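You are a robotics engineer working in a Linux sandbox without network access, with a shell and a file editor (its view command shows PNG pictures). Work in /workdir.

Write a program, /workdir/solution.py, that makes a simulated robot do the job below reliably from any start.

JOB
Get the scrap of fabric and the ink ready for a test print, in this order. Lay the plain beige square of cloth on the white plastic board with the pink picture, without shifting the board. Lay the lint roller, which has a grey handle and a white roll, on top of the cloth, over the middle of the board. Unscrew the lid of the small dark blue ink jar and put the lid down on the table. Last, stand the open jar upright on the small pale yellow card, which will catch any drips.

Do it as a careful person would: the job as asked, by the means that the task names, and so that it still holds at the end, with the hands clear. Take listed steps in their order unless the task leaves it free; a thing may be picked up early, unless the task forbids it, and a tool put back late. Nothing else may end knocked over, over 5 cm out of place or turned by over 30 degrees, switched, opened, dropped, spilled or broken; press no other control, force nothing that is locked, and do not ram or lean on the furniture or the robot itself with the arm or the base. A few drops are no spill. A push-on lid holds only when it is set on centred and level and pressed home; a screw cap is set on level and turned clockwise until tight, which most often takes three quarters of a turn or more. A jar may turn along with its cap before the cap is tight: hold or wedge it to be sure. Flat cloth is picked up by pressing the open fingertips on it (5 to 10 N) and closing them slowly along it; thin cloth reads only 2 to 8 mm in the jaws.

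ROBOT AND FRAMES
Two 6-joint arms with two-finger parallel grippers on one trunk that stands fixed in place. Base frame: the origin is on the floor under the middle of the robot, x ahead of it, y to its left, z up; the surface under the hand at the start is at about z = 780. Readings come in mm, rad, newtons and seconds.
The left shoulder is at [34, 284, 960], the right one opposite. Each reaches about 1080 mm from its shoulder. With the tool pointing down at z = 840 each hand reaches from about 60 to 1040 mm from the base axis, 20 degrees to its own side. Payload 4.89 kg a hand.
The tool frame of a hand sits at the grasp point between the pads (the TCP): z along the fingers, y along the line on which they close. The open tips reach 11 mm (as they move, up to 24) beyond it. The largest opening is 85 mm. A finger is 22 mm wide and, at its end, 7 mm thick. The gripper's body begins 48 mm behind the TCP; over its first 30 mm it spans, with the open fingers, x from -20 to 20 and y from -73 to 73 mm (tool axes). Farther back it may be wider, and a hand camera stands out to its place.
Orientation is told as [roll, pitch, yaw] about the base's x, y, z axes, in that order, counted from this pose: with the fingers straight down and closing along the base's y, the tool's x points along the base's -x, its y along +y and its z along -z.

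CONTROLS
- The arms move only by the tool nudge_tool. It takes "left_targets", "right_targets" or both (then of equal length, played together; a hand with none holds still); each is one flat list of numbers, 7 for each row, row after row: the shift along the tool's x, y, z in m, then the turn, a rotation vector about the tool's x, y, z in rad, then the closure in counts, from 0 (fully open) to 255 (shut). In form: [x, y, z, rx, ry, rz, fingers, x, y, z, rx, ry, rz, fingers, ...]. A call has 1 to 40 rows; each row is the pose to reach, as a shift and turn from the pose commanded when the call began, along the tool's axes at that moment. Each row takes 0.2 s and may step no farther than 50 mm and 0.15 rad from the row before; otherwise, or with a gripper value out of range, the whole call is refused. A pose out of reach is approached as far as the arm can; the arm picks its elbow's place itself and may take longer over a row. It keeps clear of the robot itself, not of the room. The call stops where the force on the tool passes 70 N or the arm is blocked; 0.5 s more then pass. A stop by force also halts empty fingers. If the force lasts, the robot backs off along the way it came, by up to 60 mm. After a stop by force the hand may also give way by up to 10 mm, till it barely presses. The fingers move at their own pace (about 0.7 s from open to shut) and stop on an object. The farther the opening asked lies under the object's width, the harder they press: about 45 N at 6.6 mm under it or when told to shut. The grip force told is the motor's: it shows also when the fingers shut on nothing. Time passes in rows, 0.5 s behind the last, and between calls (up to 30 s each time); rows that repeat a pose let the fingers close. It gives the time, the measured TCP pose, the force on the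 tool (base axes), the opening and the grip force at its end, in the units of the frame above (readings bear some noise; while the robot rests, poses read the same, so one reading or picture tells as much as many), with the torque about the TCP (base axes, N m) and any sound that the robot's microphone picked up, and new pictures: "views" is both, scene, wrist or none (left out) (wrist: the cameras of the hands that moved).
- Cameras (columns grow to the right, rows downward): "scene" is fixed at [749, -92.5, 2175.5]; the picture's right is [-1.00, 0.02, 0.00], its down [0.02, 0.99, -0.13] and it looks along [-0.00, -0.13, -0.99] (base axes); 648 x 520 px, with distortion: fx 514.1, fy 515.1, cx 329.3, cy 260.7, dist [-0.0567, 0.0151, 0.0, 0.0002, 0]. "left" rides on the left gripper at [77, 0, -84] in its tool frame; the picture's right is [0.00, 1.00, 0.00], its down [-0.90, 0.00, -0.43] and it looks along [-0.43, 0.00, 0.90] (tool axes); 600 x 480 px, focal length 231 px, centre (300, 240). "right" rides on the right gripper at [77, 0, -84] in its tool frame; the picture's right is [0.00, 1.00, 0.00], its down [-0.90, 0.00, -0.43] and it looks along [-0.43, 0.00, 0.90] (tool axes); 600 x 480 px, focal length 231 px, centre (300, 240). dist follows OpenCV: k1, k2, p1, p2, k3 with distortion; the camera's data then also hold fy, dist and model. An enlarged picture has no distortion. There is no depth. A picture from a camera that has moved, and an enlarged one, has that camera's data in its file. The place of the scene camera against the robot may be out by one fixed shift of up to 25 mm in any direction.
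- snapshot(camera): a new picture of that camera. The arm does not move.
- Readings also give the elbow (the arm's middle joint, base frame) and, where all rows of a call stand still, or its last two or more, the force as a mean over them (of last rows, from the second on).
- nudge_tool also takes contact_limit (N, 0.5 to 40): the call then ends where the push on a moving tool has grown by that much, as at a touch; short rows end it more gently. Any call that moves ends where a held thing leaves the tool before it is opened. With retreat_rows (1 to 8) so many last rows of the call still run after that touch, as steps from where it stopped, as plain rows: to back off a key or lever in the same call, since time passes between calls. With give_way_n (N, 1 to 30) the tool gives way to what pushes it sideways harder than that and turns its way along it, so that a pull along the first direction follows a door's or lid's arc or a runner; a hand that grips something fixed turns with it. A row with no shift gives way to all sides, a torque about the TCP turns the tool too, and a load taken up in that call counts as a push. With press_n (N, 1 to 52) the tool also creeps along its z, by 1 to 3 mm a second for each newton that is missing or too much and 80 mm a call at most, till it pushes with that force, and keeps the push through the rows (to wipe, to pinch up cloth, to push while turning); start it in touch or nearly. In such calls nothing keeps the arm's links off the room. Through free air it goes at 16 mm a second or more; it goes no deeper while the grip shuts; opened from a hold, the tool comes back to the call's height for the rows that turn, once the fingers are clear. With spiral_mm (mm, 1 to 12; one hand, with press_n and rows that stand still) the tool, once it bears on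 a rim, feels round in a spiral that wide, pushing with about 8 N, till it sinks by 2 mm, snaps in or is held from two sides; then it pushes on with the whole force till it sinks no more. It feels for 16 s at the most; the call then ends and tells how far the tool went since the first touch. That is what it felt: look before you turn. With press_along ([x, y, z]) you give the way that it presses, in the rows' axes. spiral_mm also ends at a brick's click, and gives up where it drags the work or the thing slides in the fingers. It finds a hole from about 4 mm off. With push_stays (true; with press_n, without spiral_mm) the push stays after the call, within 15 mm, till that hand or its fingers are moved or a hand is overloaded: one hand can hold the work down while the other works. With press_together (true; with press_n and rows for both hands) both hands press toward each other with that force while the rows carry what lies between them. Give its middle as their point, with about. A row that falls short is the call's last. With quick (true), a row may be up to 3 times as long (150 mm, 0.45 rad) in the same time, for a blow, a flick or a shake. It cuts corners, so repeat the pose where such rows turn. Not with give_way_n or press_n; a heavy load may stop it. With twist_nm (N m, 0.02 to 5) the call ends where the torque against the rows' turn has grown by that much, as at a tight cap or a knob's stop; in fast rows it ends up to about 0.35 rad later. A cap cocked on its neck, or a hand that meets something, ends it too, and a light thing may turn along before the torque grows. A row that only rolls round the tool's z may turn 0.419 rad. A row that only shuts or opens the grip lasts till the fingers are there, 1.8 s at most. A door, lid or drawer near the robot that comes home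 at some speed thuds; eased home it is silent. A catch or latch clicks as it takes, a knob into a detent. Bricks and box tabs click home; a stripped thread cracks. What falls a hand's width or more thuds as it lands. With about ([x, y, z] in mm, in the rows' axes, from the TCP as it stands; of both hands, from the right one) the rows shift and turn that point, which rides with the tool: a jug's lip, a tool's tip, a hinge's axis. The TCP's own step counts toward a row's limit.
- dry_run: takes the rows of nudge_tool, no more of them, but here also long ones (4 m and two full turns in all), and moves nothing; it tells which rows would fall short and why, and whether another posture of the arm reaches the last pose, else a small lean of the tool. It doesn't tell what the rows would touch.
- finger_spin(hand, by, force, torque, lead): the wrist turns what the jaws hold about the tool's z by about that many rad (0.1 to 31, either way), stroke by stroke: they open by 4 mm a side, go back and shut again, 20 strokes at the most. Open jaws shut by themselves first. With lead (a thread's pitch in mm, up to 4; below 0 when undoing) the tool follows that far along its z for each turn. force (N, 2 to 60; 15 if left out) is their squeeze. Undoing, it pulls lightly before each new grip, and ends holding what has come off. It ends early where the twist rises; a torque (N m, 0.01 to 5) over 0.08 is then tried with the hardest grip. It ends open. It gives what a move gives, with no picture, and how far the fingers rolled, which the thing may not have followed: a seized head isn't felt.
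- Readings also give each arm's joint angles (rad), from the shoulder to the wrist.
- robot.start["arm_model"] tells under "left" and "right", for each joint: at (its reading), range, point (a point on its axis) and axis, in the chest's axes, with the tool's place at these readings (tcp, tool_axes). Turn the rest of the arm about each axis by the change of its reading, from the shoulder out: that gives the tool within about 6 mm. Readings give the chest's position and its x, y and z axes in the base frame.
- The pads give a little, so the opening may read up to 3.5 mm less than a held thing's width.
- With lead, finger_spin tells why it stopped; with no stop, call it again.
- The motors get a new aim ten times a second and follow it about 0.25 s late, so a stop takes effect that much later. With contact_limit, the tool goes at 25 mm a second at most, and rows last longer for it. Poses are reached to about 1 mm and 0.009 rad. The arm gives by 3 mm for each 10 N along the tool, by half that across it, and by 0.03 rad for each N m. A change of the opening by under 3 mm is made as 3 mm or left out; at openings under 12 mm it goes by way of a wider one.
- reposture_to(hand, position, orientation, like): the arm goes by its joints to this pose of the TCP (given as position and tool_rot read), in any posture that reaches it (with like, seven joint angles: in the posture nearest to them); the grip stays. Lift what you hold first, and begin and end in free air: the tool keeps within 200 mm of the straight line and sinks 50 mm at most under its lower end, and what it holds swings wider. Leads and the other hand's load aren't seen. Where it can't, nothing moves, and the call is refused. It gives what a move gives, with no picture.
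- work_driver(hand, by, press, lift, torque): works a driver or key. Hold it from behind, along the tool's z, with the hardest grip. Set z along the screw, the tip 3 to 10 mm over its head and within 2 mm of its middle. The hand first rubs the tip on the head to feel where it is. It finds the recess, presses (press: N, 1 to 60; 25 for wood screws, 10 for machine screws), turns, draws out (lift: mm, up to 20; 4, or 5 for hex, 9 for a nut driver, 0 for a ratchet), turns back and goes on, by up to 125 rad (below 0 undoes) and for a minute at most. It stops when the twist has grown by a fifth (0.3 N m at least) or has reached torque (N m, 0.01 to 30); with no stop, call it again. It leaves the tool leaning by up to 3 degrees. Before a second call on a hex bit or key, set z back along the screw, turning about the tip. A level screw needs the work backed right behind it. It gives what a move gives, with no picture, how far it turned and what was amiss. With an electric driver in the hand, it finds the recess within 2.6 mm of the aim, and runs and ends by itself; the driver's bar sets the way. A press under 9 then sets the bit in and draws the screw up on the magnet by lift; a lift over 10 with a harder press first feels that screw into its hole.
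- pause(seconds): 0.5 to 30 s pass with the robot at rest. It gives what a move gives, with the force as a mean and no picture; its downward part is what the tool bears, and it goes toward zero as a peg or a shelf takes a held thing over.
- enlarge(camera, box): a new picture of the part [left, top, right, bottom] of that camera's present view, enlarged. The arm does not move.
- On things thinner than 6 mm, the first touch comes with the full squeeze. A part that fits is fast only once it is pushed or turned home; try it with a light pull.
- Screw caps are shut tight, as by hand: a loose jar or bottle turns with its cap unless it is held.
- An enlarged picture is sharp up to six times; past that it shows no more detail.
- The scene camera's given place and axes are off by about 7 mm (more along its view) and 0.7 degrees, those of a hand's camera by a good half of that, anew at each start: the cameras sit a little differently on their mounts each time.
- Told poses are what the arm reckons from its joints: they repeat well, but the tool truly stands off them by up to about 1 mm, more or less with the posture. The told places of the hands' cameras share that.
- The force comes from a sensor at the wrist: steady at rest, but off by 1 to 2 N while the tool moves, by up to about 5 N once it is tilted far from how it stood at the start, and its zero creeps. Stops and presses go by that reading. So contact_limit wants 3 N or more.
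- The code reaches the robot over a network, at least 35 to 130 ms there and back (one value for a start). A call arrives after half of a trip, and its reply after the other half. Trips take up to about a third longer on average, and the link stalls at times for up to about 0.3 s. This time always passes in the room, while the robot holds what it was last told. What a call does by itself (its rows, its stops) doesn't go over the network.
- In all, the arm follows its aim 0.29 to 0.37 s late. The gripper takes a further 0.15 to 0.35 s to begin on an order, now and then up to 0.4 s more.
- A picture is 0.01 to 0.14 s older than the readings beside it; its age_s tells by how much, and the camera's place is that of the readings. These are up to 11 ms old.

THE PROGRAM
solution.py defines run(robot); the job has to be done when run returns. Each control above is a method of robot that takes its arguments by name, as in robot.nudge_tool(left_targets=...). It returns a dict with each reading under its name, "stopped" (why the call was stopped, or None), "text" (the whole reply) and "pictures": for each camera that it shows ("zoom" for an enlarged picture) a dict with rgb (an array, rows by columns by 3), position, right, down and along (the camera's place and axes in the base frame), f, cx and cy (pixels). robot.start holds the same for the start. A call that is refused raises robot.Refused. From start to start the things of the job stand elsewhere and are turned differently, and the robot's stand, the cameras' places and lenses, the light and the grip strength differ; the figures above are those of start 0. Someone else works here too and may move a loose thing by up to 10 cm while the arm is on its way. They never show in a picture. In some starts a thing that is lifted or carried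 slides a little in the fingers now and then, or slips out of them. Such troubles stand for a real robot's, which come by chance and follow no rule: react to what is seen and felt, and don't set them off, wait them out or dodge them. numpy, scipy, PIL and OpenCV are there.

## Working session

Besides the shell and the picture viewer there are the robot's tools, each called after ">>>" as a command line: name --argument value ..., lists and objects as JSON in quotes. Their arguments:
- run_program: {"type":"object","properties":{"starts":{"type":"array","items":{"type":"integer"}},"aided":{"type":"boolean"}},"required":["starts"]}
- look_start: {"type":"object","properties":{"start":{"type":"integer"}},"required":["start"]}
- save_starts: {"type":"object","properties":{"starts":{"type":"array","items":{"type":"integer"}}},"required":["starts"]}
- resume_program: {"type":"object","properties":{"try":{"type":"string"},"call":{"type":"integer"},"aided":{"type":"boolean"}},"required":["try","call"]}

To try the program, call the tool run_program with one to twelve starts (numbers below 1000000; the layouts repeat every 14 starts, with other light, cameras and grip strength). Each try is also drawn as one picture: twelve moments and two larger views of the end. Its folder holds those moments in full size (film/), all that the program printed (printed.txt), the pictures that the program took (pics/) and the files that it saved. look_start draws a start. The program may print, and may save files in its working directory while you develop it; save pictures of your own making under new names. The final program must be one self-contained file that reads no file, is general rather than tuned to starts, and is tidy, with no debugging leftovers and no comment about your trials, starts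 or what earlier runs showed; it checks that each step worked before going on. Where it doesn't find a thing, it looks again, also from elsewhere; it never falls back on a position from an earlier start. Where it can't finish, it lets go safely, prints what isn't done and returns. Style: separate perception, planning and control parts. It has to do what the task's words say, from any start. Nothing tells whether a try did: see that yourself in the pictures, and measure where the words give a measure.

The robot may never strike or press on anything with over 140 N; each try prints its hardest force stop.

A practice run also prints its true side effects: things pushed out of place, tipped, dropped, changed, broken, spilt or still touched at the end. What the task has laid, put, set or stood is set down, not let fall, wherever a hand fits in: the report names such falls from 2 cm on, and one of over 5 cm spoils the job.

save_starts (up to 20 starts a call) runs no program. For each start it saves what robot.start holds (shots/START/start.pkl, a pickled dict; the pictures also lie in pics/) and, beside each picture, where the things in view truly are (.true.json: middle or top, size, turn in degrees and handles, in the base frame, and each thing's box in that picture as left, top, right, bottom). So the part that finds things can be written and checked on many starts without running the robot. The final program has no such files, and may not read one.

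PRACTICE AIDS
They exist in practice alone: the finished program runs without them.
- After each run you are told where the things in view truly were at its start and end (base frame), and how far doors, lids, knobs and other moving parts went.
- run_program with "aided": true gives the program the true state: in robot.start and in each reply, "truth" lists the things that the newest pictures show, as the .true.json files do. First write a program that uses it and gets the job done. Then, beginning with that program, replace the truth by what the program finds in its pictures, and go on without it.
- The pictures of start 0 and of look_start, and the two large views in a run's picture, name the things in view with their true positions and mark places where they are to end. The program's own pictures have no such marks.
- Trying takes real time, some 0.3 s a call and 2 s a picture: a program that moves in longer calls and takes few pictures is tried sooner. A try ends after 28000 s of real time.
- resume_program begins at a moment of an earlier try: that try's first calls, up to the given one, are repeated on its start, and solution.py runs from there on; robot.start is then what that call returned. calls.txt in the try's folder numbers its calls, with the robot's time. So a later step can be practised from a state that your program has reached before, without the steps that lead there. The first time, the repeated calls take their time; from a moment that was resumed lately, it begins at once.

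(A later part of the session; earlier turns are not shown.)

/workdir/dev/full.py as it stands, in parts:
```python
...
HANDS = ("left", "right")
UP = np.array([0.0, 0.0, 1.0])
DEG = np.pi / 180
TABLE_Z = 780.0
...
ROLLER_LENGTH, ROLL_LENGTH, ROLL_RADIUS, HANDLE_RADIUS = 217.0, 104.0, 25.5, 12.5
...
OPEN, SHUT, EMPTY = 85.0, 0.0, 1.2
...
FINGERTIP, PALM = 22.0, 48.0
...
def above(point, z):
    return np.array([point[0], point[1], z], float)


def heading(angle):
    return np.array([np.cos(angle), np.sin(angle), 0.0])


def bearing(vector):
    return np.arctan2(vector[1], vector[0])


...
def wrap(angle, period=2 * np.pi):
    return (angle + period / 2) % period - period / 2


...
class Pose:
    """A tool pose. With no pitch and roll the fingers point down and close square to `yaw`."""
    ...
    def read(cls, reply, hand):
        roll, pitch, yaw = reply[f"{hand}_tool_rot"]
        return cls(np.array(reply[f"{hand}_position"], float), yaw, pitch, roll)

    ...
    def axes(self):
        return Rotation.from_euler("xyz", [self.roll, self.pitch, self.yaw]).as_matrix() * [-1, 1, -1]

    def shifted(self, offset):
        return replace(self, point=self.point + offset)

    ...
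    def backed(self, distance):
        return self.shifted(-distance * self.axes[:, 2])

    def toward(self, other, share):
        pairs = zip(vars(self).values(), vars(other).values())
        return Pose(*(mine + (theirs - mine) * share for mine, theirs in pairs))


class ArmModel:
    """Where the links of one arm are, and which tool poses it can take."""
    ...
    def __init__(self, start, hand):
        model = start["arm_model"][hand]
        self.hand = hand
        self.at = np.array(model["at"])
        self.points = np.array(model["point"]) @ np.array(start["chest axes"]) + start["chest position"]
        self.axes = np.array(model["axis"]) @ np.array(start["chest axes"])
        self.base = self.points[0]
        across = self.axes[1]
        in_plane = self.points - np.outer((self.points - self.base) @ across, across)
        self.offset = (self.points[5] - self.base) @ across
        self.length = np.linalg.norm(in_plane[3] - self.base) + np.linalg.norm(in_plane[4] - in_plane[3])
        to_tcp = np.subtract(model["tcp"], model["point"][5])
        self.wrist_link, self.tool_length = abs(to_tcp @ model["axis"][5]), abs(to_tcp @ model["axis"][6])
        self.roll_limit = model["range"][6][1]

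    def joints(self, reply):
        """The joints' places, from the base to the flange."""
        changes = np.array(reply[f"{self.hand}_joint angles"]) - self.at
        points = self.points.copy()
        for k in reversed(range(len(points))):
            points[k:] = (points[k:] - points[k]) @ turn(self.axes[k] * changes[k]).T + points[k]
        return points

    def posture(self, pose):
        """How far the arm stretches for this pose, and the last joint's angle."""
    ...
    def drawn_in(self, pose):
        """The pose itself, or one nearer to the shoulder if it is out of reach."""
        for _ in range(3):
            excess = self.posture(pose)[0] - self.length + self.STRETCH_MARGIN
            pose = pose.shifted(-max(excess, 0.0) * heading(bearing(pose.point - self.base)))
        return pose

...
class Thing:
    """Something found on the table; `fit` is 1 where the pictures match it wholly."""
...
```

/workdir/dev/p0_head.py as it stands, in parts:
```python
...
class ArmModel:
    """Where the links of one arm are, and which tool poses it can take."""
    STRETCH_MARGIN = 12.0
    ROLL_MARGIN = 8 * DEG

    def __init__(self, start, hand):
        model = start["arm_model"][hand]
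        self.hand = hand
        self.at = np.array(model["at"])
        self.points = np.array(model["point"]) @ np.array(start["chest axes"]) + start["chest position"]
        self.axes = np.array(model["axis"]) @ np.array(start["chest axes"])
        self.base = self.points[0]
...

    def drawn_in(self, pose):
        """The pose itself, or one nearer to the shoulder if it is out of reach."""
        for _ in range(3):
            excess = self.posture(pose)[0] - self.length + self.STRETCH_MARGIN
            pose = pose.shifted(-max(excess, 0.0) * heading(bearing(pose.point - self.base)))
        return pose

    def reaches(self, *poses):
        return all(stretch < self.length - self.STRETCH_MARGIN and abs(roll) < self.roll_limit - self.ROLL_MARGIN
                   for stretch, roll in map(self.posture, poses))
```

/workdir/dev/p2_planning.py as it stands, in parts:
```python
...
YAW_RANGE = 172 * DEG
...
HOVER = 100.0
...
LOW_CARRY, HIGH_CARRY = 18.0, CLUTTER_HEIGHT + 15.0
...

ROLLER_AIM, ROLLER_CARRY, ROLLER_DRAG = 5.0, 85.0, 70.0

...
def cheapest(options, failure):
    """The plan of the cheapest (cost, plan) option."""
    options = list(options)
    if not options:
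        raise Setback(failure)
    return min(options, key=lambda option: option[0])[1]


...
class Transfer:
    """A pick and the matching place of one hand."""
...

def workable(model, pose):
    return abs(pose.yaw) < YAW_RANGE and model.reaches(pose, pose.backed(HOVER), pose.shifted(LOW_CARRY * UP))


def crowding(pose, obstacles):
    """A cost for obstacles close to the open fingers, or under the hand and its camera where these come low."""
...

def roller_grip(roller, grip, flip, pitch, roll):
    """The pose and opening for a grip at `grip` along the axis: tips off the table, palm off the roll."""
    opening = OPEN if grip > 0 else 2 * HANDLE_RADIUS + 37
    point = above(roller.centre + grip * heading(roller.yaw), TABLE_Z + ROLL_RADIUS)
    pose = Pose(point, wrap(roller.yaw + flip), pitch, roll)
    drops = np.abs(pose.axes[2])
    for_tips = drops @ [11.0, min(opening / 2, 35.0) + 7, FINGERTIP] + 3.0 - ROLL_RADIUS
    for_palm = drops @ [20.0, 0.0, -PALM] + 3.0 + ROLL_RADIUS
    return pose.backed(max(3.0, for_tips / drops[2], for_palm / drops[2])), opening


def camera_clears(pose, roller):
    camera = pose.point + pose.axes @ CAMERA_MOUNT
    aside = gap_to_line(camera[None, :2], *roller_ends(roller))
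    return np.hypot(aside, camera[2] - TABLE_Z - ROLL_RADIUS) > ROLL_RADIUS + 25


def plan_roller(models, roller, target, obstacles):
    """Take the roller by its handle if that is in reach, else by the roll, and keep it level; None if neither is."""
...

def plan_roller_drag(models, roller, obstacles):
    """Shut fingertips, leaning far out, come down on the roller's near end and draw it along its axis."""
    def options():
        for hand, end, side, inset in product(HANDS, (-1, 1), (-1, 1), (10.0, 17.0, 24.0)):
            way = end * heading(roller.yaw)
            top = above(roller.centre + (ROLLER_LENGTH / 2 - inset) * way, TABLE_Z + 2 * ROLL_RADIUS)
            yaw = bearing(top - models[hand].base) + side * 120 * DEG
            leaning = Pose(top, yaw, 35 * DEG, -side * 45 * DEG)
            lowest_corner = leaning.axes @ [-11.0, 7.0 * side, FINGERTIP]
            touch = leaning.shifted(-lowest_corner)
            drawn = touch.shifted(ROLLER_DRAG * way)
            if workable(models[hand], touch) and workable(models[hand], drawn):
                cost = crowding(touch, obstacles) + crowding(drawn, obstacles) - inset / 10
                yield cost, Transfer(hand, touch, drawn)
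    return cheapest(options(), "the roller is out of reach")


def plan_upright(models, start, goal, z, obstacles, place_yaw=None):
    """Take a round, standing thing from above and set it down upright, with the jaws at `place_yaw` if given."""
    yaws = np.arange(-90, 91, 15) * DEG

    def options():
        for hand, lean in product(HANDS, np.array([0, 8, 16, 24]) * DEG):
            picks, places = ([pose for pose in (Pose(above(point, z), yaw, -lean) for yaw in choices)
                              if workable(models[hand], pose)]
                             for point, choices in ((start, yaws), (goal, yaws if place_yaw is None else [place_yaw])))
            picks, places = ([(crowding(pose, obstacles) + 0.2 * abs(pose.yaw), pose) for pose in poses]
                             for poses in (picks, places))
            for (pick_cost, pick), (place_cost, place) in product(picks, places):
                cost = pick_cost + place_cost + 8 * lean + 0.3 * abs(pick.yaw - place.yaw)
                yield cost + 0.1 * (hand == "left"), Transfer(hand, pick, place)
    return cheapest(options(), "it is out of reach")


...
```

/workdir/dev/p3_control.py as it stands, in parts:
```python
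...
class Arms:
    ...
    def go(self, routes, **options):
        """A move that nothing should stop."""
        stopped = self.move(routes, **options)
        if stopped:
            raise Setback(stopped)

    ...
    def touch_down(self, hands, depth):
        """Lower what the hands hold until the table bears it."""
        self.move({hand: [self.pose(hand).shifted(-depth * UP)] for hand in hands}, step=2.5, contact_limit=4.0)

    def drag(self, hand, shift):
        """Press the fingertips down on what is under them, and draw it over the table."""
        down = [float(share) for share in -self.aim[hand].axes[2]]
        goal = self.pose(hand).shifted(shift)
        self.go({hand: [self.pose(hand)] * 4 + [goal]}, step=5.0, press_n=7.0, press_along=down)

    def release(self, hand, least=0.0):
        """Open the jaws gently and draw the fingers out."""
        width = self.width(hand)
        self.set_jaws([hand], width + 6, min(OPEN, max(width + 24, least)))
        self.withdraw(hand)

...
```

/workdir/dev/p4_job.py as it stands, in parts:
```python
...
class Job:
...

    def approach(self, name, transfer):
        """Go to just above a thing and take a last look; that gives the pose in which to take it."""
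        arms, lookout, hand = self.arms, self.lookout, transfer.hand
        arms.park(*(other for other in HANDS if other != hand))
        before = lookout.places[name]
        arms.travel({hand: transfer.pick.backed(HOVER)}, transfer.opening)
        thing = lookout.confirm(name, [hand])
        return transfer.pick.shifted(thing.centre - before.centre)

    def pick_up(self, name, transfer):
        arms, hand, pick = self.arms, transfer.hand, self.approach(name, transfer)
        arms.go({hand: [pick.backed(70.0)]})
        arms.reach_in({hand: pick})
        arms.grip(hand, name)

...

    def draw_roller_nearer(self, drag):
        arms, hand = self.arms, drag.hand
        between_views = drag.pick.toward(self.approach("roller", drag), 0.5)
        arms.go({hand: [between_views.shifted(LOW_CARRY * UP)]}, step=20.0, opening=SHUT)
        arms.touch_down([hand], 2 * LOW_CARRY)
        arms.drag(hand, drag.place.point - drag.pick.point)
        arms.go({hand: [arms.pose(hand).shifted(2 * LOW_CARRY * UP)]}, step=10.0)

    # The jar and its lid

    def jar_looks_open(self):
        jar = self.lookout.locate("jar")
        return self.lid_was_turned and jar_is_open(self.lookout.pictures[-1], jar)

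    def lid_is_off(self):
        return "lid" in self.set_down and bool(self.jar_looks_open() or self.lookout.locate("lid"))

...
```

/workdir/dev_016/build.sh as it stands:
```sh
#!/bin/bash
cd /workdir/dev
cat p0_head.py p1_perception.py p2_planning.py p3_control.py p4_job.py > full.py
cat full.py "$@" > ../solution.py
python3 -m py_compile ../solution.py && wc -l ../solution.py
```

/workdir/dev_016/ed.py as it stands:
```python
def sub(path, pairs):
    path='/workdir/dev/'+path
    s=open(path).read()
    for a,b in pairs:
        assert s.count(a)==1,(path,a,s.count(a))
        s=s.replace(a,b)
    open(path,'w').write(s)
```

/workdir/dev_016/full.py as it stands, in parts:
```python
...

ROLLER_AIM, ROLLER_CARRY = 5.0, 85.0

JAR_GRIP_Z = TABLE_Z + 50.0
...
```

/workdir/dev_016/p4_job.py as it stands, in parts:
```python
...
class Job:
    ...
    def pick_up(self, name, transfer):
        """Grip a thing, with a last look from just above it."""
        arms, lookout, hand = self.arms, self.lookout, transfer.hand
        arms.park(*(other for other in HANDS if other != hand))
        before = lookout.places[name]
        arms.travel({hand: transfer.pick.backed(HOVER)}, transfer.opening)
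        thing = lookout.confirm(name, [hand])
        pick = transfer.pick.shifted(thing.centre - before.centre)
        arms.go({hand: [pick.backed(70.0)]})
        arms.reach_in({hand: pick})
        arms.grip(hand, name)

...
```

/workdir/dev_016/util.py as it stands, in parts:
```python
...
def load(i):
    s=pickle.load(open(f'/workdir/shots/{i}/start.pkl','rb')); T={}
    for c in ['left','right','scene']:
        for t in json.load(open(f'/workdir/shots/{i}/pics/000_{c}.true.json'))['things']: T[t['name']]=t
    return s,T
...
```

>>> resume_program --try "020_start499999" --call 35 --aided true

```text
start 499999: the program ran to its end; ended at 407 s after 101 calls; force stops 0; side effects: none; picture: runs/023_start499999/film.png
truly, at the start (base frame, mm): calico square middle [551.0, 259.0, 781.0], its own corners [[396.0, 418.0, 781.0], [394.0, 115.0, 781.0], [697.0, 106.0, 781.0], [699.0, 409.0, 781.0]], 100% lying open; plastic board middle [560.0, -162.0, 781.0], turned -91.0 degrees; lint roller middle [1072.0, -136.0, 806.0], turned 153.0 degrees; ink jar middle [760.0, 69.0, 819.0], turned -90.0 degrees; side table top [854.0, -111.0, 780.0], turned -90.0 degrees; swatch card middle [823.0, 220.0, 781.0], turned -119.0 degrees; ink jar lid middle [760.0, 69.0, 854.0], turned -90.0 degrees; mixing cup middle [916.0, 380.0, 828.0], turned -90.0 degrees
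truly, at the end (base frame, mm): calico square middle [555.0, -171.0, 783.0], its own corners [[404.0, -12.0, 782.0], [403.0, -314.0, 782.0], [680.0, -317.0, 788.0], [702.0, -26.0, 782.0]], 99% lying open; plastic board middle [560.0, -162.0, 781.0], turned -91.0 degrees; lint roller middle [1160.0, -125.0, 806.0], turned 158.0 degrees; ink jar middle [760.0, 69.0, 819.0], turned -90.0 degrees; side table top [854.0, -111.0, 780.0], turned -90.0 degrees; swatch card middle [823.0, 220.0, 781.0], turned -119.0 degrees; stained rag middle [686.0, -597.0, 788.0], its own corners [[508.0, -538.0, 781.0], [603.0, -758.0, 781.0], [863.0, -640.0, 781.0], [757.0, -429.0, 782.0]], 71% lying open
Setback (lay the roller on the cloth): a pose was out of reach
Setback (lay the roller on the cloth): a pose was out of reach
Setback (lay the roller on the cloth): a pose was out of reach
Setback (lay the roller on the cloth): a pose was out of reach
Setback (lay the roller on the cloth): a pose was out of reach
Setback (lay the roller on the cloth): a pose was out of reach
Setback (lay the roller on the cloth): a pose was out of reach
Setback (lay the roller on the cloth): a pose was out of reach
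Setback (lay the roller on the cloth): a pose was out of reach
Not done: lay the roller on the cloth; unscrew the lid and put it down; stand the jar on the card
```

```bash
cd /workdir/dev; sed -n 14,60p ../runs/023_start499999/log.txt | cut -c1-420
```

```text
7 snap right look_at/take/picture
      find board ['right'] ([553.5, -166.5], -0.8, 0.9, 0.31) ('TRUE', [560.0, -162.0, 781.0], -91.0, 0, None)
8 t=117.5 _close_look/look_at/travel  |r [1027.7, -147.3, 964.6] rpy[0, -50, 16] F[-0.4, -0.4, 1.9] w84.7 g0.1 
9 snap right look_at/take/picture
      find roller ['right'] ([1162.0, -121.9], 153.2, 0.63, 1.0) ('TRUE', [1169.0, -121.0, 806.0], 156.0, 0, None)
10 t=128.0 draw_roller_nearer/approach/travel  |r [998.5, -108.8, 912.4] rpy[45, 35, -102] F[0.2, -0.7, 1.7] w84.7 g0.1 
11 snap right confirm/take/picture
      find roller ['right'] ([1180.0, -118.3], 156.6, 0.74, 1.0) ('TRUE', [1169.0, -121.0, 806.0], 156.0, 0, None)
12 t=130.9 work_through/lay_roller/draw_roller_nearer  |r [1084.5, -82.2, 871.7] rpy[45, 35, -102] F[0.4, -0.5, 2.0] w0.0 g37.8 
13 t=133.7 lay_roller/draw_roller_nearer/touch_down {'contact_limit': 4.0} |r [1084.8, -82.2, 852.2] rpy[45, 35, -102] F[0.7, -0.4, 3.0] w0.0 g37.8 ["stopped in row 11 (right hand): the force on the tool changed by as much as was asked; the commanded pose now lies on the row's line, as far along as the tool got"]
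14 t=138.0 lay_roller/draw_roller_nearer/drag {'press_n': 7.0, 'press_along': [-0.5777750071169316, -0.5757520540152306, 0.5785201927748698]} |r [1022.3, -50.8, 836.2] rpy[45, 35, -102] F[0.4, -0.3, 2.3] w0.0 g37.9 
15 t=139.5 work_through/lay_roller/draw_roller_nearer  |r [1022.4, -51.0, 871.8] rpy[45, 35, -102] F[0.2, -0.5, 1.7] w0.0 g37.4 
16 t=146.8 _close_look/look_at/travel  |r [578.6, -152.2, 1164.2] rpy[0, 0, 27] F[0.0, -0.1, 0.2] w84.7 g0.0 
17 snap right look_at/take/picture
      find board ['right'] ([552.7, -165.3], -0.8, 0.9, 0.31) ('TRUE', [560.0, -162.0, 781.0], -91.0, 0, None)
18 t=150.7 _close_look/look_at/travel  |r [1032.7, -157.3, 963.1] rpy[0, -50, 16] F[-0.3, -0.5, 1.3] w84.7 g0.1 
19 snap right look_at/take/picture
      find roller ['right'] ([1151.2, -129.1], 156.6, 0.61, 1.0) ('TRUE', [1160.0, -125.0, 806.0], 158.0, 18, None)
20 t=161.6 pick_up/approach/travel  |r [992.2, -107.4, 886.4] rpy[-22, 42, 156] F[0.3, -0.1, 2.3] w84.7 g0.1 
21 snap right confirm/take/picture
      find roller ['right'] ([1168.2, -125.3], 157.6, 0.85, 1.0) ('TRUE', [1160.0, -125.0, 806.0], 158.0, 18, None)
22 t=163.2 work_through/lay_roller/pick_up  |r [1030.0, -100.7, 865.6] rpy[-22, 42, 156] F[-0.2, 0.4, 2.1] w84.7 g0.1 
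23 t=166.7 lay_roller/pick_up/reach_in {'contact_limit': 6.0} |r [1076.5, -95.6, 820.8] rpy[-22, 42, 157] F[0.6, 0.1, 2.2] w84.7 g0.2 ['right hand out of reach, approached as far as the arm can: row 12 (row 12: joint 3 at its end (1 is at the shoulder); short by 6.0 mm and 0.0 rad)']
24 t=168.3 work_through/let_go/withdraw  |r [1004.6, -105.2, 889.3] rpy[-22, 42, 157] F[0.0, -0.3, 1.6] w84.7 g0.1 
25 t=175.6 _close_look/look_at/travel  |r [577.6, -152.4, 1163.5] rpy[0, 0, 27] F[-0.2, 0.1, 0.3] w84.7 g0.0 
26 snap right look_at/take/picture
      find board ['right'] ([553.8, -166.2], -0.8, 0.89, 0.31) ('TRUE', [560.0, -162.0, 781.0], -91.0, 0, None)
27 t=179.3 _close_look/look_at/travel  |r [1054.8, -155.0, 987.4] rpy[0, -40, 15] F[0.0, -0.5, 1.1] w84.7 g0.1 
28 snap right look_at/take/picture
      find roller ['right'] ([1152.1, -128.1], 157.4, 0.75, 1.0) ('TRUE', [1160.0, -125.0, 806.0], 158.0, 18, None)
29 t=188.7 pick_up/approach/travel  |r [992.4, -108.4, 886.6] rpy[-22, 42, 158] F[-0.4, -0.4, 2.0] w84.7 g0.1 
30 snap right confirm/take/picture
      find roller ['right'] ([1169.5, -125.2], 157.6, 0.86, 1.0) ('TRUE', [1160.0, -125.0, 806.0], 158.0, 18, None)
31 t=190.5 work_through/lay_roller/pick_up  |r [1031.6, -104.0, 865.3] rpy[-22, 42, 157] F[-0.4, -0.3, 1.7] w84.7 g0.0 
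32 t=193.9 lay_roller/pick_up/reach_in {'contact_limit': 6.0} |r [1077.2, -96.2, 820.3] rpy[-22, 42, 157] F[-0.1, -0.9, 1.5] w84.7 g0.0 ['right hand out of reach, approached as far as the arm can: row 12 (row 12: joint 3 at its end (1 is at the shoulder); short by 5.0 mm and 0.0 rad)']
33 t=195.5 work_through/let_go/withdraw  |r [1005.1, -107.1, 888.4] rpy[-23, 42, 157] F[0.5, -0.6, 1.8] w84.7 g0.0 
34 t=202.8 _close_look/look_at/travel  |r [579.7, -154.1, 1165.5] rpy[0, 0, 28] F[0.3, -0.3, 0.3] w84.7 g0.1 
35 snap right look_at/take/picture
      find board ['right'] ([553.0, -167.0], -0.8, 0.9, 0.31) ('TRUE', [560.0, -162.0, 781.0], -91.0, 0, None)
36 t=207.4 _close_look/look_at/travel  |r [1055.5, -156.6, 987.5] rpy[0, -40, 15] F[-0.5, -0.5, 1.3] w84.7 g0.1 
37 snap right look_at/take/picture
      find roller ['right'] ([1150.8, -128.3], 157.4, 0.74, 1.0) ('TRUE', [1160.0, -125.0, 806.0], 158.0, 18, None)
38 t=216.7 pick_up/approach/travel  |r [991.6, -109.3, 886.1] rpy[-22, 42, 157] F[-0.1, -0.5, 1.7] w84.7 g0.0 
39 snap right confirm/take/picture
      find roller ['right'] ([1167.9, -124.4], 157.6, 0.86, 1.0) ('TRUE', [1160.0, -125.0, 806.0], 158.0, 18, None)
40 t=219.3 work_through/lay_roller/pick_up  |r [1029.7, -102.5, 864.5] rpy[-22, 42, 157] F[0.4, -0.3, 1.5] w84.7 g0.0 
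41 t=222.7 lay_roller/pick_up/reach_in {'contact_limit': 6.0} |r [1076.4, -95.3, 819.3] rpy[-22, 42, 157] F[0.0, 0.0, 1.9] w84.7 g0.0 ['right hand out of reach, approached as far as the arm can: row 12 (row 12: joint 3 at its end (1 is at the shoulder); short by 5.0 mm and 0.0 rad)']
```

```bash
cd /workdir/dev; python3 - <<'E'
from ed import sub
import re
s=open('p2_planning.py').read()
a=s.index('def roller_grip('); b=s.index('def camera_clears')
s=s[:a]+'''def tip_shortfall(pose, opening):
    """How much higher than the roller's axis this pose has to be for the fingertips to stay off the table."""
    return np.abs(pose.axes[2]) @ [11.0, min(opening / 2, 35.0) + 7, FINGERTIP] + 3.0 - ROLL_RADIUS


def on_roller_axis(roller, along, turned, pitch, roll):
    point = above(roller.centre + along * heading(roller.yaw), TABLE_Z + ROLL_RADIUS)
    return Pose(point, wrap(roller.yaw + turned), pitch, roll)


def roller_grip(roller, grip, flip, pitch, roll):
    """The pose and opening for a grip at `grip` along the axis: tips off the table, palm off the roll."""
    opening = OPEN if grip > 0 else 2 * HANDLE_RADIUS + 37
    pose = on_roller_axis(roller, grip, flip, pitch, roll)
    drops = np.abs(pose.axes[2])
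    palm_shortfall = drops @ [20.0, 0.0, -PALM] + 3.0 + ROLL_RADIUS
    return pose.backed(max(3.0, tip_shortfall(pose, opening) / drops[2], palm_shortfall / drops[2])), opening


'''+s[b:]
a=s.index('def plan_roller_drag('); b=s.index('def plan_upright')
s=s[:a]+'''def plan_roller_drag(models, roller, obstacles):
    """A roller that is too far off to be lifted is pinched by its very end and drawn nearer along its axis."""
    insets, skews = (12.0, 4.0, -3.0), np.array([0, -12, 12]) * DEG
    pitches, rolls = np.array([42, 50, 58]) * DEG, np.array([0, -12, 12, -22, 22]) * DEG

    def options():
        for hand, end, inset, skew, pitch, roll in product(HANDS, (1, -1), insets, skews, pitches, rolls):
            pose = on_roller_axis(roller, end * (ROLLER_LENGTH / 2 - inset), skew + np.pi * (end < 0), pitch, roll)
            pinch = pose.shifted(max(tip_shortfall(pose, OPEN), 0.0) * UP)
            drawn = pinch.shifted(end * ROLLER_DRAG * heading(roller.yaw))
            if workable(models[hand], pinch) and workable(models[hand], drawn):
                cost = pitch + abs(roll) + 4 * abs(skew) - inset / 10
                yield cost + crowding(pinch, obstacles) + crowding(drawn, obstacles), Transfer(hand, pinch, drawn)
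    return cheapest(options(), "the roller is out of reach")


'''+s[b:]
open('p2_planning.py','w').write(s)
s=open('p3_control.py').read()
a=s.index('    def drag('); b=s.index('    def release(')
open('p3_control.py','w').write(s[:a]+s[b:])
s=open('p4_job.py').read()
a=s.index('    def draw_roller_nearer('); b=s.index('    # The jar and its lid')
s=s[:a]+'''    def draw_roller_nearer(self, drag):
        arms, hand = self.arms, drag.hand
        self.pick_up("roller", drag)
        drawn = arms.pose(hand).shifted(drag.place.point - drag.pick.point + 3 * UP)
        arms.go({hand: [drawn]}, step=6.0, contact_limit=12.0)
        arms.release(hand)

'''+s[b:]
open('p4_job.py','w').write(s)
sub('p4_job.py',[
('''    def approach(self, name, transfer):
        """Go to just above a thing and take a last look; that gives the pose in which to take it."""
''','''    def pick_up(self, name, transfer):
        """Grip a thing, with a last look from just above it."""
'''),
('''        return transfer.pick.shifted(thing.centre - before.centre)

    def pick_up(self, name, transfer):
        arms, hand, pick = self.arms, transfer.hand, self.approach(name, transfer)
''','''        pick = self.models[hand].drawn_in(transfer.pick.shifted(thing.centre - before.centre))
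'''),
])
E
./build.sh dbg.py; cat > /tmp/x.py <<'E'
import sys; sys.path.insert(0,'/workdir/dev')
exec(open('/workdir/dev/full.py').read())
from util import load
none=np.zeros((0,2))
d=lambda *a: np.degrees(a).round().astype(int).tolist()
for i in (3,12,7):
  s,T=load(i); M={h:ArmModel(s,h) for h in HANDS}
  r0=Thing(above(T['lint roller']['centre'],0),np.radians(T['lint roller']['yaw'])); b=above(T['plastic board']['centre'],0)
  for dist,a,dy in product((100,85,70),(-45,-20,0,20,45,70),(-10,0,10)):
    r=Thing(r0.centre+dist*heading(a*DEG),r0.yaw+dy*DEG)
    p=plan_roller(M,r,b,none)
    if p: continue
    try:
        p=plan_roller_drag(M,r,none); print(i,dist,a,dy,'drag',p.hand,round((p.pick.point-r.centre)@heading(r.yaw)),round(p.pick.point[2]),d(p.pick.yaw-r.yaw,p.pick.pitch,p.pick.roll),round(M[p.hand].posture(p.pick)[0]-M[p.hand].length), bool(plan_roller(M,Thing(r.centre+p.place.point-p.pick.point,r.yaw),b,none)))
    except Setback: print(i,dist,a,dy,'FAIL')
E
python3 /tmp/x.py
```

```text
1302 ../solution.py
3 100 -20 -10 FAIL
3 100 -20 0 drag right 104 815 [0, 50, -22] -14 True
3 100 0 -10 FAIL
3 100 0 0 FAIL
3 100 0 10 drag right 104 815 [0, 50, -22] -16 True
3 100 20 -10 FAIL
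3 100 20 0 FAIL
3 100 20 10 drag right 112 815 [0, 50, -22] -15 True
3 100 45 -10 FAIL
3 100 45 0 FAIL
3 100 45 10 drag right 104 817 [0, 42, -22] -13 True
3 100 70 -10 drag left 97 806 [0, 50, 0] -21 True
3 85 -20 -10 drag right 105 815 [12, 50, -22] -13 True
3 85 0 -10 FAIL
3 85 0 0 drag right 97 815 [12, 50, -22] -13 True
3 85 20 -10 FAIL
3 85 20 0 drag right 104 815 [12, 50, -22] -14 True
3 85 45 -10 FAIL
3 85 45 0 drag right 97 815 [12, 50, -22] -15 True
3 85 70 -10 drag left 97 806 [0, 50, 0] -21 True
3 70 -20 -10 drag right 97 817 [12, 42, -22] -16 True
3 70 0 -10 drag right 112 815 [12, 50, -22] -15 True
3 70 20 -10 FAIL
3 70 45 -10 drag right 111 815 [12, 50, -22] -13 True
3 70 70 -10 drag left 96 806 [0, 50, 0] -20 True
```

```bash
cd /workdir/dev; python3 - <<'E'
exec(open('/workdir/dev/full.py').read())
import pickle,re
am,pics=pickle.load(open('/workdir/runs/023_start499999/pics.pkl','rb'))
rep=pics[0][2]; m=ArmModel({**rep,'arm_model':am},'right')
for l in open('/workdir/runs/023_start499999/log.txt'):
    if 'out of reach' in l:
        p=eval(re.search(r'\|r (\[.*?\])',l).group(1)); r=np.radians(eval(re.search(r'rpy(\[.*?\])',l).group(1)))
        print(p,round(m.posture(Pose(np.array(p),r[2],r[1],r[0]))[0]-m.length,1), l[l.index('short by'):][:20])
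# model against joint readings
for n,c,rep in pics[:14]:
    j=m.joints(rep); po=Pose.read(rep,'right'); q=rep['right_joint angles']
    a=np.linalg.norm(m.points[3]-m.points[1]); 
    print(n, round(m.posture(po)[0]-m.length,1), round(np.degrees(q[3]),1))
E
```

```text
[1076.5, -95.6, 820.8] -0.3 short by 6.0 mm and 
[1077.2, -96.2, 820.3] 0.2 short by 5.0 mm and 
[1076.4, -95.3, 819.3] -0.2 short by 5.0 mm and 
[1077.0, -95.5, 818.9] 0.3 short by 4.0 mm and 
[1077.5, -96.2, 820.0] 0.5 short by 6.0 mm and 
[1076.8, -96.0, 819.2] -0.0 short by 5.0 mm and 
[1076.6, -96.4, 820.6] -1.0 short by 6.0 mm and 
[1076.9, -96.3, 820.7] -0.1 short by 6.0 mm and 
[1077.3, -96.3, 818.8] -0.2 short by 4.0 mm and 
2 -387.6 116.7
4 -156.9 72.3
5 -156.9 72.3
7 -170.3 75.3
9 -68.2 47.2
11 -95.4 56.0
17 -170.4 75.5
19 -66.2 46.5
21 -85.2 52.8
26 -171.5 75.7
28 -16.4 23.2
30 -86.1 53.2
35 -168.9 75.1
37 -16.1 22.8
```

```bash
cd /workdir/dev; python3 - <<'E'
from ed import sub
sub('p0_head.py',[
('''    STRETCH_MARGIN = 12.0
''','''    STRETCH_MARGIN, LEAST_STRETCH_MARGIN = 12.0, 3.5
'''),
("    def drawn_in(self, pose):","    def drawn_in(self, pose, margin=STRETCH_MARGIN):"),
("self.posture(pose)[0] - self.length + self.STRETCH_MARGIN","self.posture(pose)[0] - self.length + margin"),
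("    def reaches(self, *poses):","    def reaches(self, *poses, margin=STRETCH_MARGIN):"),
("stretch < self.length - self.STRETCH_MARGIN and","stretch < self.length - margin and"),
])
sub('p2_planning.py',[
('''def workable(model, pose):
    return abs(pose.yaw) < YAW_RANGE and model.reaches(pose, pose.backed(HOVER), pose.shifted(LOW_CARRY * UP))
''','''def workable(model, pose, margin=ArmModel.STRETCH_MARGIN):
    stages = pose, pose.backed(HOVER), pose.shifted(LOW_CARRY * UP)
    return abs(pose.yaw) < YAW_RANGE and model.reaches(*stages, margin=margin)
'''),
("if workable(models[hand], pinch) and workable(models[hand], drawn):","if all(workable(models[hand], stage, ArmModel.LEAST_STRETCH_MARGIN) for stage in (pinch, drawn)):"),
("np.array([42, 50, 58]) * DEG, np.array([0, -12, 12, -22, 22]) * DEG","np.array([42, 50, 58]) * DEG, np.array([0, -12, 12, -22, 22, -30, 30]) * DEG"),
])
sub('p4_job.py',[
('''        pick = self.models[hand].drawn_in(transfer.pick.shifted(thing.centre - before.centre))
''','''        pick = transfer.pick.shifted(thing.centre - before.centre)
        pick = self.models[hand].drawn_in(pick, ArmModel.LEAST_STRETCH_MARGIN)
'''),
])
E
./build.sh dbg.py; python3 /tmp/x.py
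```

```text
1304 ../solution.py
3 100 -20 -10 drag right 97 817 [12, 50, -30] -4 True
3 100 -20 0 drag right 97 817 [0, 42, -22] -4 True
3 100 0 -10 FAIL
3 100 0 0 drag right 104 817 [0, 50, -30] -5 True
3 100 0 10 drag right 96 820 [0, 42, -30] -8 True
3 100 20 -10 FAIL
3 100 20 0 drag right 111 817 [12, 50, -30] -8 True
3 100 20 10 drag right 96 820 [0, 42, -30] -4 True
3 100 45 -10 FAIL
3 100 45 0 drag right 104 820 [0, 42, -30] -4 True
3 100 45 10 drag right 96 817 [0, 42, -22] -7 True
3 100 70 -10 drag left 97 807 [0, 42, 0] -10 True
3 85 -20 -10 drag right 97 820 [0, 42, -30] -7 True
3 85 0 -10 drag right 105 817 [12, 50, -30] -6 True
3 85 0 0 drag right 97 820 [0, 42, -30] -11 True
3 85 20 -10 drag right 111 817 [12, 50, -30] -4 False
3 85 20 0 drag right 97 820 [0, 42, -30] -6 True
3 85 45 -10 drag right 105 820 [12, 42, -30] -4 True
3 85 45 0 drag right 97 820 [0, 42, -30] -13 True
3 85 70 -10 drag left 97 807 [0, 42, 0] -10 True
3 70 -20 -10 drag right 97 817 [0, 42, -22] -5 True
3 70 0 -10 drag right 97 820 [0, 42, -30] -6 True
3 70 20 -10 drag right 105 820 [0, 42, -30] -5 True
3 70 45 -10 drag right 97 820 [0, 42, -30] -5 True
3 70 70 -10 drag left 96 807 [0, 42, 0] -9 True
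```

>>> resume_program --try "020_start499999" --call 35 --aided true

```text
start 499999: the program ran to its end; ended at 255 s after 58 calls; force stops 0; side effects: none; picture: runs/024_start499999/film.png
truly, at the start (base frame, mm): calico square middle [551.0, 259.0, 781.0], its own corners [[396.0, 418.0, 781.0], [394.0, 115.0, 781.0], [697.0, 106.0, 781.0], [699.0, 409.0, 781.0]], 100% lying open; plastic board middle [560.0, -162.0, 781.0], turned -91.0 degrees; lint roller middle [1072.0, -136.0, 806.0], turned 153.0 degrees; ink jar middle [760.0, 69.0, 819.0], turned -90.0 degrees; side table top [854.0, -111.0, 780.0], turned -90.0 degrees; swatch card middle [823.0, 220.0, 781.0], turned -119.0 degrees; ink jar lid middle [760.0, 69.0, 854.0], turned -90.0 degrees; mixing cup middle [916.0, 380.0, 828.0], turned -90.0 degrees
truly, at the end (base frame, mm): calico square middle [555.0, -171.0, 783.0], its own corners [[404.0, -12.0, 782.0], [403.0, -314.0, 782.0], [680.0, -317.0, 788.0], [702.0, -26.0, 782.0]], 99% lying open; plastic board middle [560.0, -162.0, 781.0], turned -91.0 degrees; lint roller middle [1197.0, -122.0, 806.0], turned 138.0 degrees; ink jar middle [760.0, 69.0, 819.0], turned -90.0 degrees; side table top [854.0, -111.0, 780.0], turned -90.0 degrees; swatch card middle [823.0, 220.0, 781.0], turned -119.0 degrees; stained rag middle [686.0, -597.0, 788.0], its own corners [[508.0, -538.0, 781.0], [603.0, -758.0, 781.0], [863.0, -640.0, 781.0], [757.0, -429.0, 782.0]], 71% lying open
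Setback (lay the roller on the cloth): the right hand closed to 0 mm, which is not the roller
Setback (lay the roller on the cloth): the roller is out of reach
Setback (lay the roller on the cloth): the roller is out of reach
Setback (lay the roller on the cloth): the roller is out of reach
Setback (lay the roller on the cloth): the roller is out of reach
Setback (lay the roller on the cloth): the roller is out of reach
Setback (lay the roller on the cloth): the roller is out of reach
Setback (lay the roller on the cloth): the roller is out of reach
Setback (lay the roller on the cloth): the roller is out of reach
Setback (lay the roller on the cloth): the roller is out of reach
Not done: lay the roller on the cloth; unscrew the lid and put it down; stand the jar on the card
```

```bash
cd /workdir/dev; sed -n 16,32p ../runs/024_start499999/log.txt | cut -c1-420; ls ../runs/024_start499999/pics | head -24 | tr '\n' ' '
```

```text
8 t=118.7 _close_look/look_at/travel  |r [1026.3, -145.3, 961.2] rpy[0, -50, 16] F[0.0, -0.3, 2.0] w84.7 g0.1 
9 snap right look_at/take/picture
      find roller ['right'] ([1161.5, -122.4], 153.2, 0.62, 1.0) ('TRUE', [1169.0, -121.0, 806.0], 156.0, 0, None)
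10 t=130.5 draw_roller_nearer/pick_up/travel  |r [1001.9, -110.9, 941.2] rpy[-28, 36, 155] F[0.4, -0.4, 1.8] w84.7 g0.1 
11 t=132.2 draw_roller_nearer/pick_up/travel  |r [998.9, -109.0, 884.7] rpy[-30, 42, 165] F[0.1, -0.3, 1.7] w84.7 g0.0 
12 snap right confirm/take/picture
      find roller ['right'] ([1175.9, -118.8], 155.8, 0.82, 1.0) ('TRUE', [1169.0, -121.0, 806.0], 156.0, 0, None)
13 t=133.8 lay_roller/draw_roller_nearer/pick_up  |r [1025.2, -97.9, 864.2] rpy[-30, 42, 166] F[0.4, -0.2, 2.1] w84.7 g0.0 
14 t=137.3 draw_roller_nearer/pick_up/reach_in {'contact_limit': 6.0} |r [1075.1, -75.7, 820.8] rpy[-30, 42, 165] F[-0.4, -0.1, 1.6] w84.7 g0.0 
15 t=139.6 pick_up/grip/set_jaws  |r [1074.7, -75.4, 820.5] rpy[-30, 42, 165] F[0.4, -0.6, 2.2] w0.0 g34.3 
16 t=140.4 work_through/let_go/set_jaws  |r [1074.6, -75.4, 820.5] rpy[-30, 42, 165] F[0.3, -0.7, 2.1] w0.0 g35.0 
17 t=142.0 work_through/let_go/withdraw  |r [1004.6, -108.2, 884.2] rpy[-30, 42, 165] F[0.6, -0.1, 2.0] w0.0 g34.7 
18 t=149.3 _close_look/look_at/travel  |r [578.1, -152.8, 1162.7] rpy[0, 0, 27] F[0.2, 0.2, 0.1] w85.3 g0.1 
19 snap right look_at/take/picture
      find board ['right'] ([552.7, -165.3], -0.8, 0.89, 0.31) ('TRUE', [560.0, -162.0, 781.0], -91.0, 0, None)
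20 t=153.2 _close_look/look_at/travel  |r [1029.0, -157.5, 964.6] rpy[0, -50, 15] F[0.7, -0.5, 2.0] w85.3 g0.0 
21 snap right look_at/take/picture
051_scene.json 051_scene.png 054_right.json 054_right.png 055_right.json 055_right.png 057_right.json 057_right.png 060_right.json 060_right.png 064_right.json 064_right.png 073_right.json 073_right.png 075_right.json 075_right.png 078_right.json 078_right.png 080_right.json 080_right.png 083_right.json 083_right.png 085_right.json 085_right.png 
```

```bash
cd /workdir/dev; python3 - <<'E'
from ed import sub
s=open('p2_planning.py').read()
a=s.index('def tip_shortfall('); b=s.index('def camera_clears')
s=s[:a]+'''def roller_grip(roller, grip, flip, pitch, roll):
    """The pose and opening for a grip at `grip` along the axis: pads along it, tips off the table, palm off the roll."""
    opening = OPEN if grip > 0 else 2 * HANDLE_RADIUS + 37
    point = above(roller.centre + grip * heading(roller.yaw), TABLE_Z + ROLL_RADIUS)
    pose = Pose(point, wrap(roller.yaw + flip + np.arctan(np.tan(roll) * np.sin(pitch))), pitch, roll)
    drops = np.abs(pose.axes[2])
    for_tips = drops @ [11.0, min(opening / 2, 35.0) + 7, FINGERTIP] + 3.0 - ROLL_RADIUS
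    for_palm = drops @ [20.0, 0.0, -PALM] + 3.0 + ROLL_RADIUS
    return pose.backed(max(3.0, for_tips / drops[2], for_palm / drops[2])), opening


'''+s[b:]
a=s.index('def plan_roller_drag('); b=s.index('def plan_upright')
s=s[:a]+'''def plan_roller_drag(models, roller, obstacles):
    """Half-open fingertips, leaning far out, come down astride the end of the roll and draw it along its axis."""
    way = heading(roller.yaw)

    def options():
        for hand, side, inset, swing in product(HANDS, (-1, 1), (16.0, 24.0, 32.0), np.array([135, 150]) * DEG):
            crest = above(roller.centre + (ROLL_LENGTH - inset) * way, TABLE_Z + 2 * ROLL_RADIUS - 3)
            leaning = Pose(crest, bearing(crest - models[hand].base) + side * swing, 50 * DEG, -side * 20 * DEG)
            touch = leaning.shifted(-leaning.axes @ [-11.0, 0.0, FINGERTIP])
            drawn, skew = touch.shifted(ROLLER_DRAG * way), abs(touch.axes[:, 1] @ way)
            if skew < 0.7 and all(workable(models[hand], pose, ArmModel.LEAST_MARGIN) for pose in (touch, drawn)):
                cost = crowding(touch, obstacles) + crowding(drawn, obstacles) + 4 * skew - inset / 10
                yield cost, Transfer(hand, touch, drawn)
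    return cheapest(options(), "the roller is out of reach")


'''+s[b:]
s=s.replace("ROLLER_AIM, ROLLER_CARRY, ROLLER_DRAG = 5.0, 85.0, 70.0","ROLLER_AIM, ROLLER_CARRY = 5.0, 85.0\nROLLER_DRAG, ASTRIDE_OPENING = 80.0, 30.0")
open('p2_planning.py','w').write(s)
sub('p0_head.py',[("LEAST_STRETCH_MARGIN","LEAST_MARGIN")])
sub('p3_control.py',[
('''    def release(self, hand, least=0.0):''','''    def drag(self, hand, shift):
        """Press the fingertips down on what is under them, and draw it over the table."""
        down = [float(share) for share in -self.aim[hand].axes[2]]
        route = [self.pose(hand)] * 5 + [self.pose(hand).shifted(shift)]
        self.go({hand: route}, step=5.0, press_n=8.0, press_along=down)

    def release(self, hand, least=0.0):'''),
])
s=open('p4_job.py').read()
a=s.index('    def draw_roller_nearer('); b=s.index('    # The jar and its lid')
s=s[:a]+'''    def draw_roller_nearer(self, drag):
        arms, hand = self.arms, drag.hand
        between_views = drag.pick.toward(self.approach("roller", drag), 0.5)
        arms.go({hand: [between_views.shifted(LOW_CARRY * UP)]}, step=20.0, opening=ASTRIDE_OPENING)
        arms.touch_down([hand], 2 * LOW_CARRY)
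        arms.drag(hand, drag.place.point - drag.pick.point)
        arms.go({hand: [arms.pose(hand).shifted(2 * LOW_CARRY * UP)]}, step=10.0)

'''+s[b:]
open('p4_job.py','w').write(s)
sub('p4_job.py',[
('''    def pick_up(self, name, transfer):
        """Grip a thing, with a last look from just above it."""
''','''    def approach(self, name, transfer):
        """Go to just above a thing and take a last look; that gives the pose in which to take it."""
'''),
('''        pick = transfer.pick.shifted(thing.centre - before.centre)
        pick = self.models[hand].drawn_in(pick, ArmModel.LEAST_STRETCH_MARGIN)
''','''        return self.models[hand].drawn_in(transfer.pick.shifted(thing.centre - before.centre), ArmModel.LEAST_MARGIN)

    def pick_up(self, name, transfer):
        arms, hand, pick = self.arms, transfer.hand, self.approach(name, transfer)
'''),
])
E
./build.sh dbg.py; cat > /tmp/x.py <<'E'
import sys; sys.path.insert(0,'/workdir/dev')
exec(open('/workdir/dev/full.py').read())
from util import load
none=np.zeros((0,2))
d=lambda *a: np.degrees(a).round().astype(int).tolist()
for i in range(14):
  s,T=load(i); M={h:ArmModel(s,h) for h in HANDS}
  r0=Thing(above(T['lint roller']['centre'],0),np.radians(T['lint roller']['yaw'])); b=above(T['plastic board']['centre'],0)
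  p=plan_roller(M,r0,b,none); print(i,'nominal',p.hand,round((p.pick.point-r0.centre)@heading(r0.yaw)),d(p.pick.yaw,p.pick.pitch,p.pick.roll),round(p.pick.axes[:,1]@heading(r0.yaw),2))
  for dist,a,dy in product((100,70),(-45,-20,0,20,45,70),(-10,0,10)):
    r=Thing(r0.centre+dist*heading(a*DEG),r0.yaw+dy*DEG)
    p=plan_roller(M,r,b,none)
    if p: continue
    try:
        p=plan_roller_drag(M,r,none); print('  ',i,dist,a,dy,'drag',p.hand,round((p.pick.point-r.centre)@heading(r.yaw)),round(p.pick.point[2]),d(p.pick.yaw,p.pick.roll),round(p.pick.axes[:,1]@heading(r.yaw),2),round(M[p.hand].posture(p.pick)[0]-M[p.hand].length), bool(plan_roller(M,Thing(r.centre+p.place.point-p.pick.point,r.yaw),b,none)))
    except Setback: print('  ',i,dist,a,dy,'FAIL')
E
python3 /tmp/x.py
```

```text
1306 ../solution.py
0 nominal right -27 [13, -20, 0] -0.0
1 nominal right -28 [-74, 0, 0] 0.0
2 nominal right -28 [-58, 0, 0] 0.0
3 nominal right 84 [153, 35, 0] -0.0
   3 100 -45 -10 drag right 80 850 [149, -20] -0.36 -22 True
   3 100 -20 -10 drag right 85 850 [166, -20] -0.61 -6 False
   3 100 -20 0 drag right 89 850 [150, -20] -0.22 -5 True
   3 100 -20 10 drag right 82 850 [150, -20] -0.04 -7 True
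   3 100 0 -10 FAIL
   3 100 0 0 drag right 95 850 [167, -20] -0.49 -7 True
   3 100 0 10 drag right 98 850 [152, -20] -0.07 -5 True
   3 100 20 -10 FAIL
   3 100 20 0 FAIL
   3 100 20 10 drag right 88 850 [168, -20] -0.35 -5 True
   3 100 45 -10 FAIL
   3 100 45 0 drag right 86 850 [171, -20] -0.54 -6 True
   3 100 45 10 drag right 90 850 [156, -20] -0.14 -4 True
   3 70 -45 -10 drag right 80 850 [150, -20] -0.38 -37 True
   3 70 -20 -10 drag right 80 850 [152, -20] -0.4 -14 True
   3 70 0 -10 drag right 87 850 [153, -20] -0.42 -8 True
   3 70 0 0 drag right 81 850 [152, -20] -0.25 -13 True
   3 70 20 -10 drag right 87 850 [154, -20] -0.44 -4 True
   3 70 20 0 drag right 81 850 [154, -20] -0.27 -9 True
   3 70 45 -10 drag right 79 850 [156, -20] -0.46 -6 True
   3 70 45 0 drag right 80 850 [155, -20] -0.3 -16 True
4 nominal right -27 [-11, -10, 0] -0.0
5 nominal right -50 [26, 0, 0] -0.0
6 nominal right -27 [52, -10, 0] 0.0
7 nominal right 56 [-5, -10, 0] 0.0
8 nominal right -28 [-15, 0, 0] 0.0
9 nominal right -28 [-5, 0, 0] -0.0
10 nominal right -27 [27, -10, 0] -0.0
11 nominal right -28 [-16, 0, 0] -0.0
12 nominal right -29 [-7, -20, 0] -0.0
13 nominal right -28 [27, 0, 0] -0.0
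```

>>> resume_program --try "020_start499999" --call 35 --aided true

```text
start 499999: the program ran to its end; ended at 850 s after 320 calls; force stops 0; side effects: none; picture: runs/025_start499999/film.png
truly, at the start (base frame, mm): calico square middle [551.0, 259.0, 781.0], its own corners [[396.0, 418.0, 781.0], [394.0, 115.0, 781.0], [697.0, 106.0, 781.0], [699.0, 409.0, 781.0]], 100% lying open; plastic board middle [560.0, -162.0, 781.0], turned -91.0 degrees; lint roller middle [1072.0, -136.0, 806.0], turned 153.0 degrees; ink jar middle [760.0, 69.0, 819.0], turned -90.0 degrees; side table top [854.0, -111.0, 780.0], turned -90.0 degrees; swatch card middle [823.0, 220.0, 781.0], turned -119.0 degrees; ink jar lid middle [760.0, 69.0, 854.0], turned -90.0 degrees; mixing cup middle [916.0, 380.0, 828.0], turned -90.0 degrees
truly, at the end (base frame, mm): calico square middle [555.0, -171.0, 783.0], its own corners [[404.0, -12.0, 782.0], [403.0, -314.0, 782.0], [680.0, -317.0, 788.0], [702.0, -26.0, 782.0]], 99% lying open; plastic board middle [560.0, -162.0, 781.0], turned -91.0 degrees; lint roller middle [553.0, -165.0, 808.0], turned 148.0 degrees; ink jar middle [825.0, 232.0, 820.0], turned -75.0 degrees; side table top [854.0, -111.0, 780.0], turned -90.0 degrees; swatch card middle [825.0, 230.0, 781.0], turned -119.0 degrees; stained rag middle [686.0, -597.0, 788.0], its own corners [[508.0, -538.0, 781.0], [603.0, -758.0, 781.0], [863.0, -640.0, 781.0], [757.0, -429.0, 782.0]], 71% lying open
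Setback (lay the roller on the cloth): stopped in row 7 (left hand): the arm was blocked (forearm on something outside); the commanded pose is now the measured one
Setback (lay the roller on the cloth): stopped in row 7 (left hand): the arm was blocked (forearm on something outside); the commanded pose is now the measured one
Setback (lay the roller on the cloth): stopped in row 7 (left hand): the arm was blocked (forearm on something outside); the commanded pose is now the measured one
Setback (lay the roller on the cloth): stopped in row 7 (left hand): the arm was blocked (forearm on something outside); the commanded pose is now the measured one
Setback (lay the roller on the cloth): stopped in row 3 (left hand): the arm was blocked (forearm on something outside); the commanded pose is now the measured one
Setback (lay the roller on the cloth): stopped in row 18 (left hand): the arm was blocked (forearm on something outside); the commanded pose is now the measured one
Setback (unscrew the lid and put it down): the jar slipped
Setback (stand the jar on the card): the card was not found
Setback (stand the jar on the card): the jar slipped
Setback (stand the jar on the card): stopped in row 7 (left hand): the force on the tool changed by as much as was asked; the commanded pose now lies on the row's line, as far along as the tool got
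Setback (stand the jar on the card): the card was not found
Setback (stand the jar on the card): the card was not found
The job is done.
```

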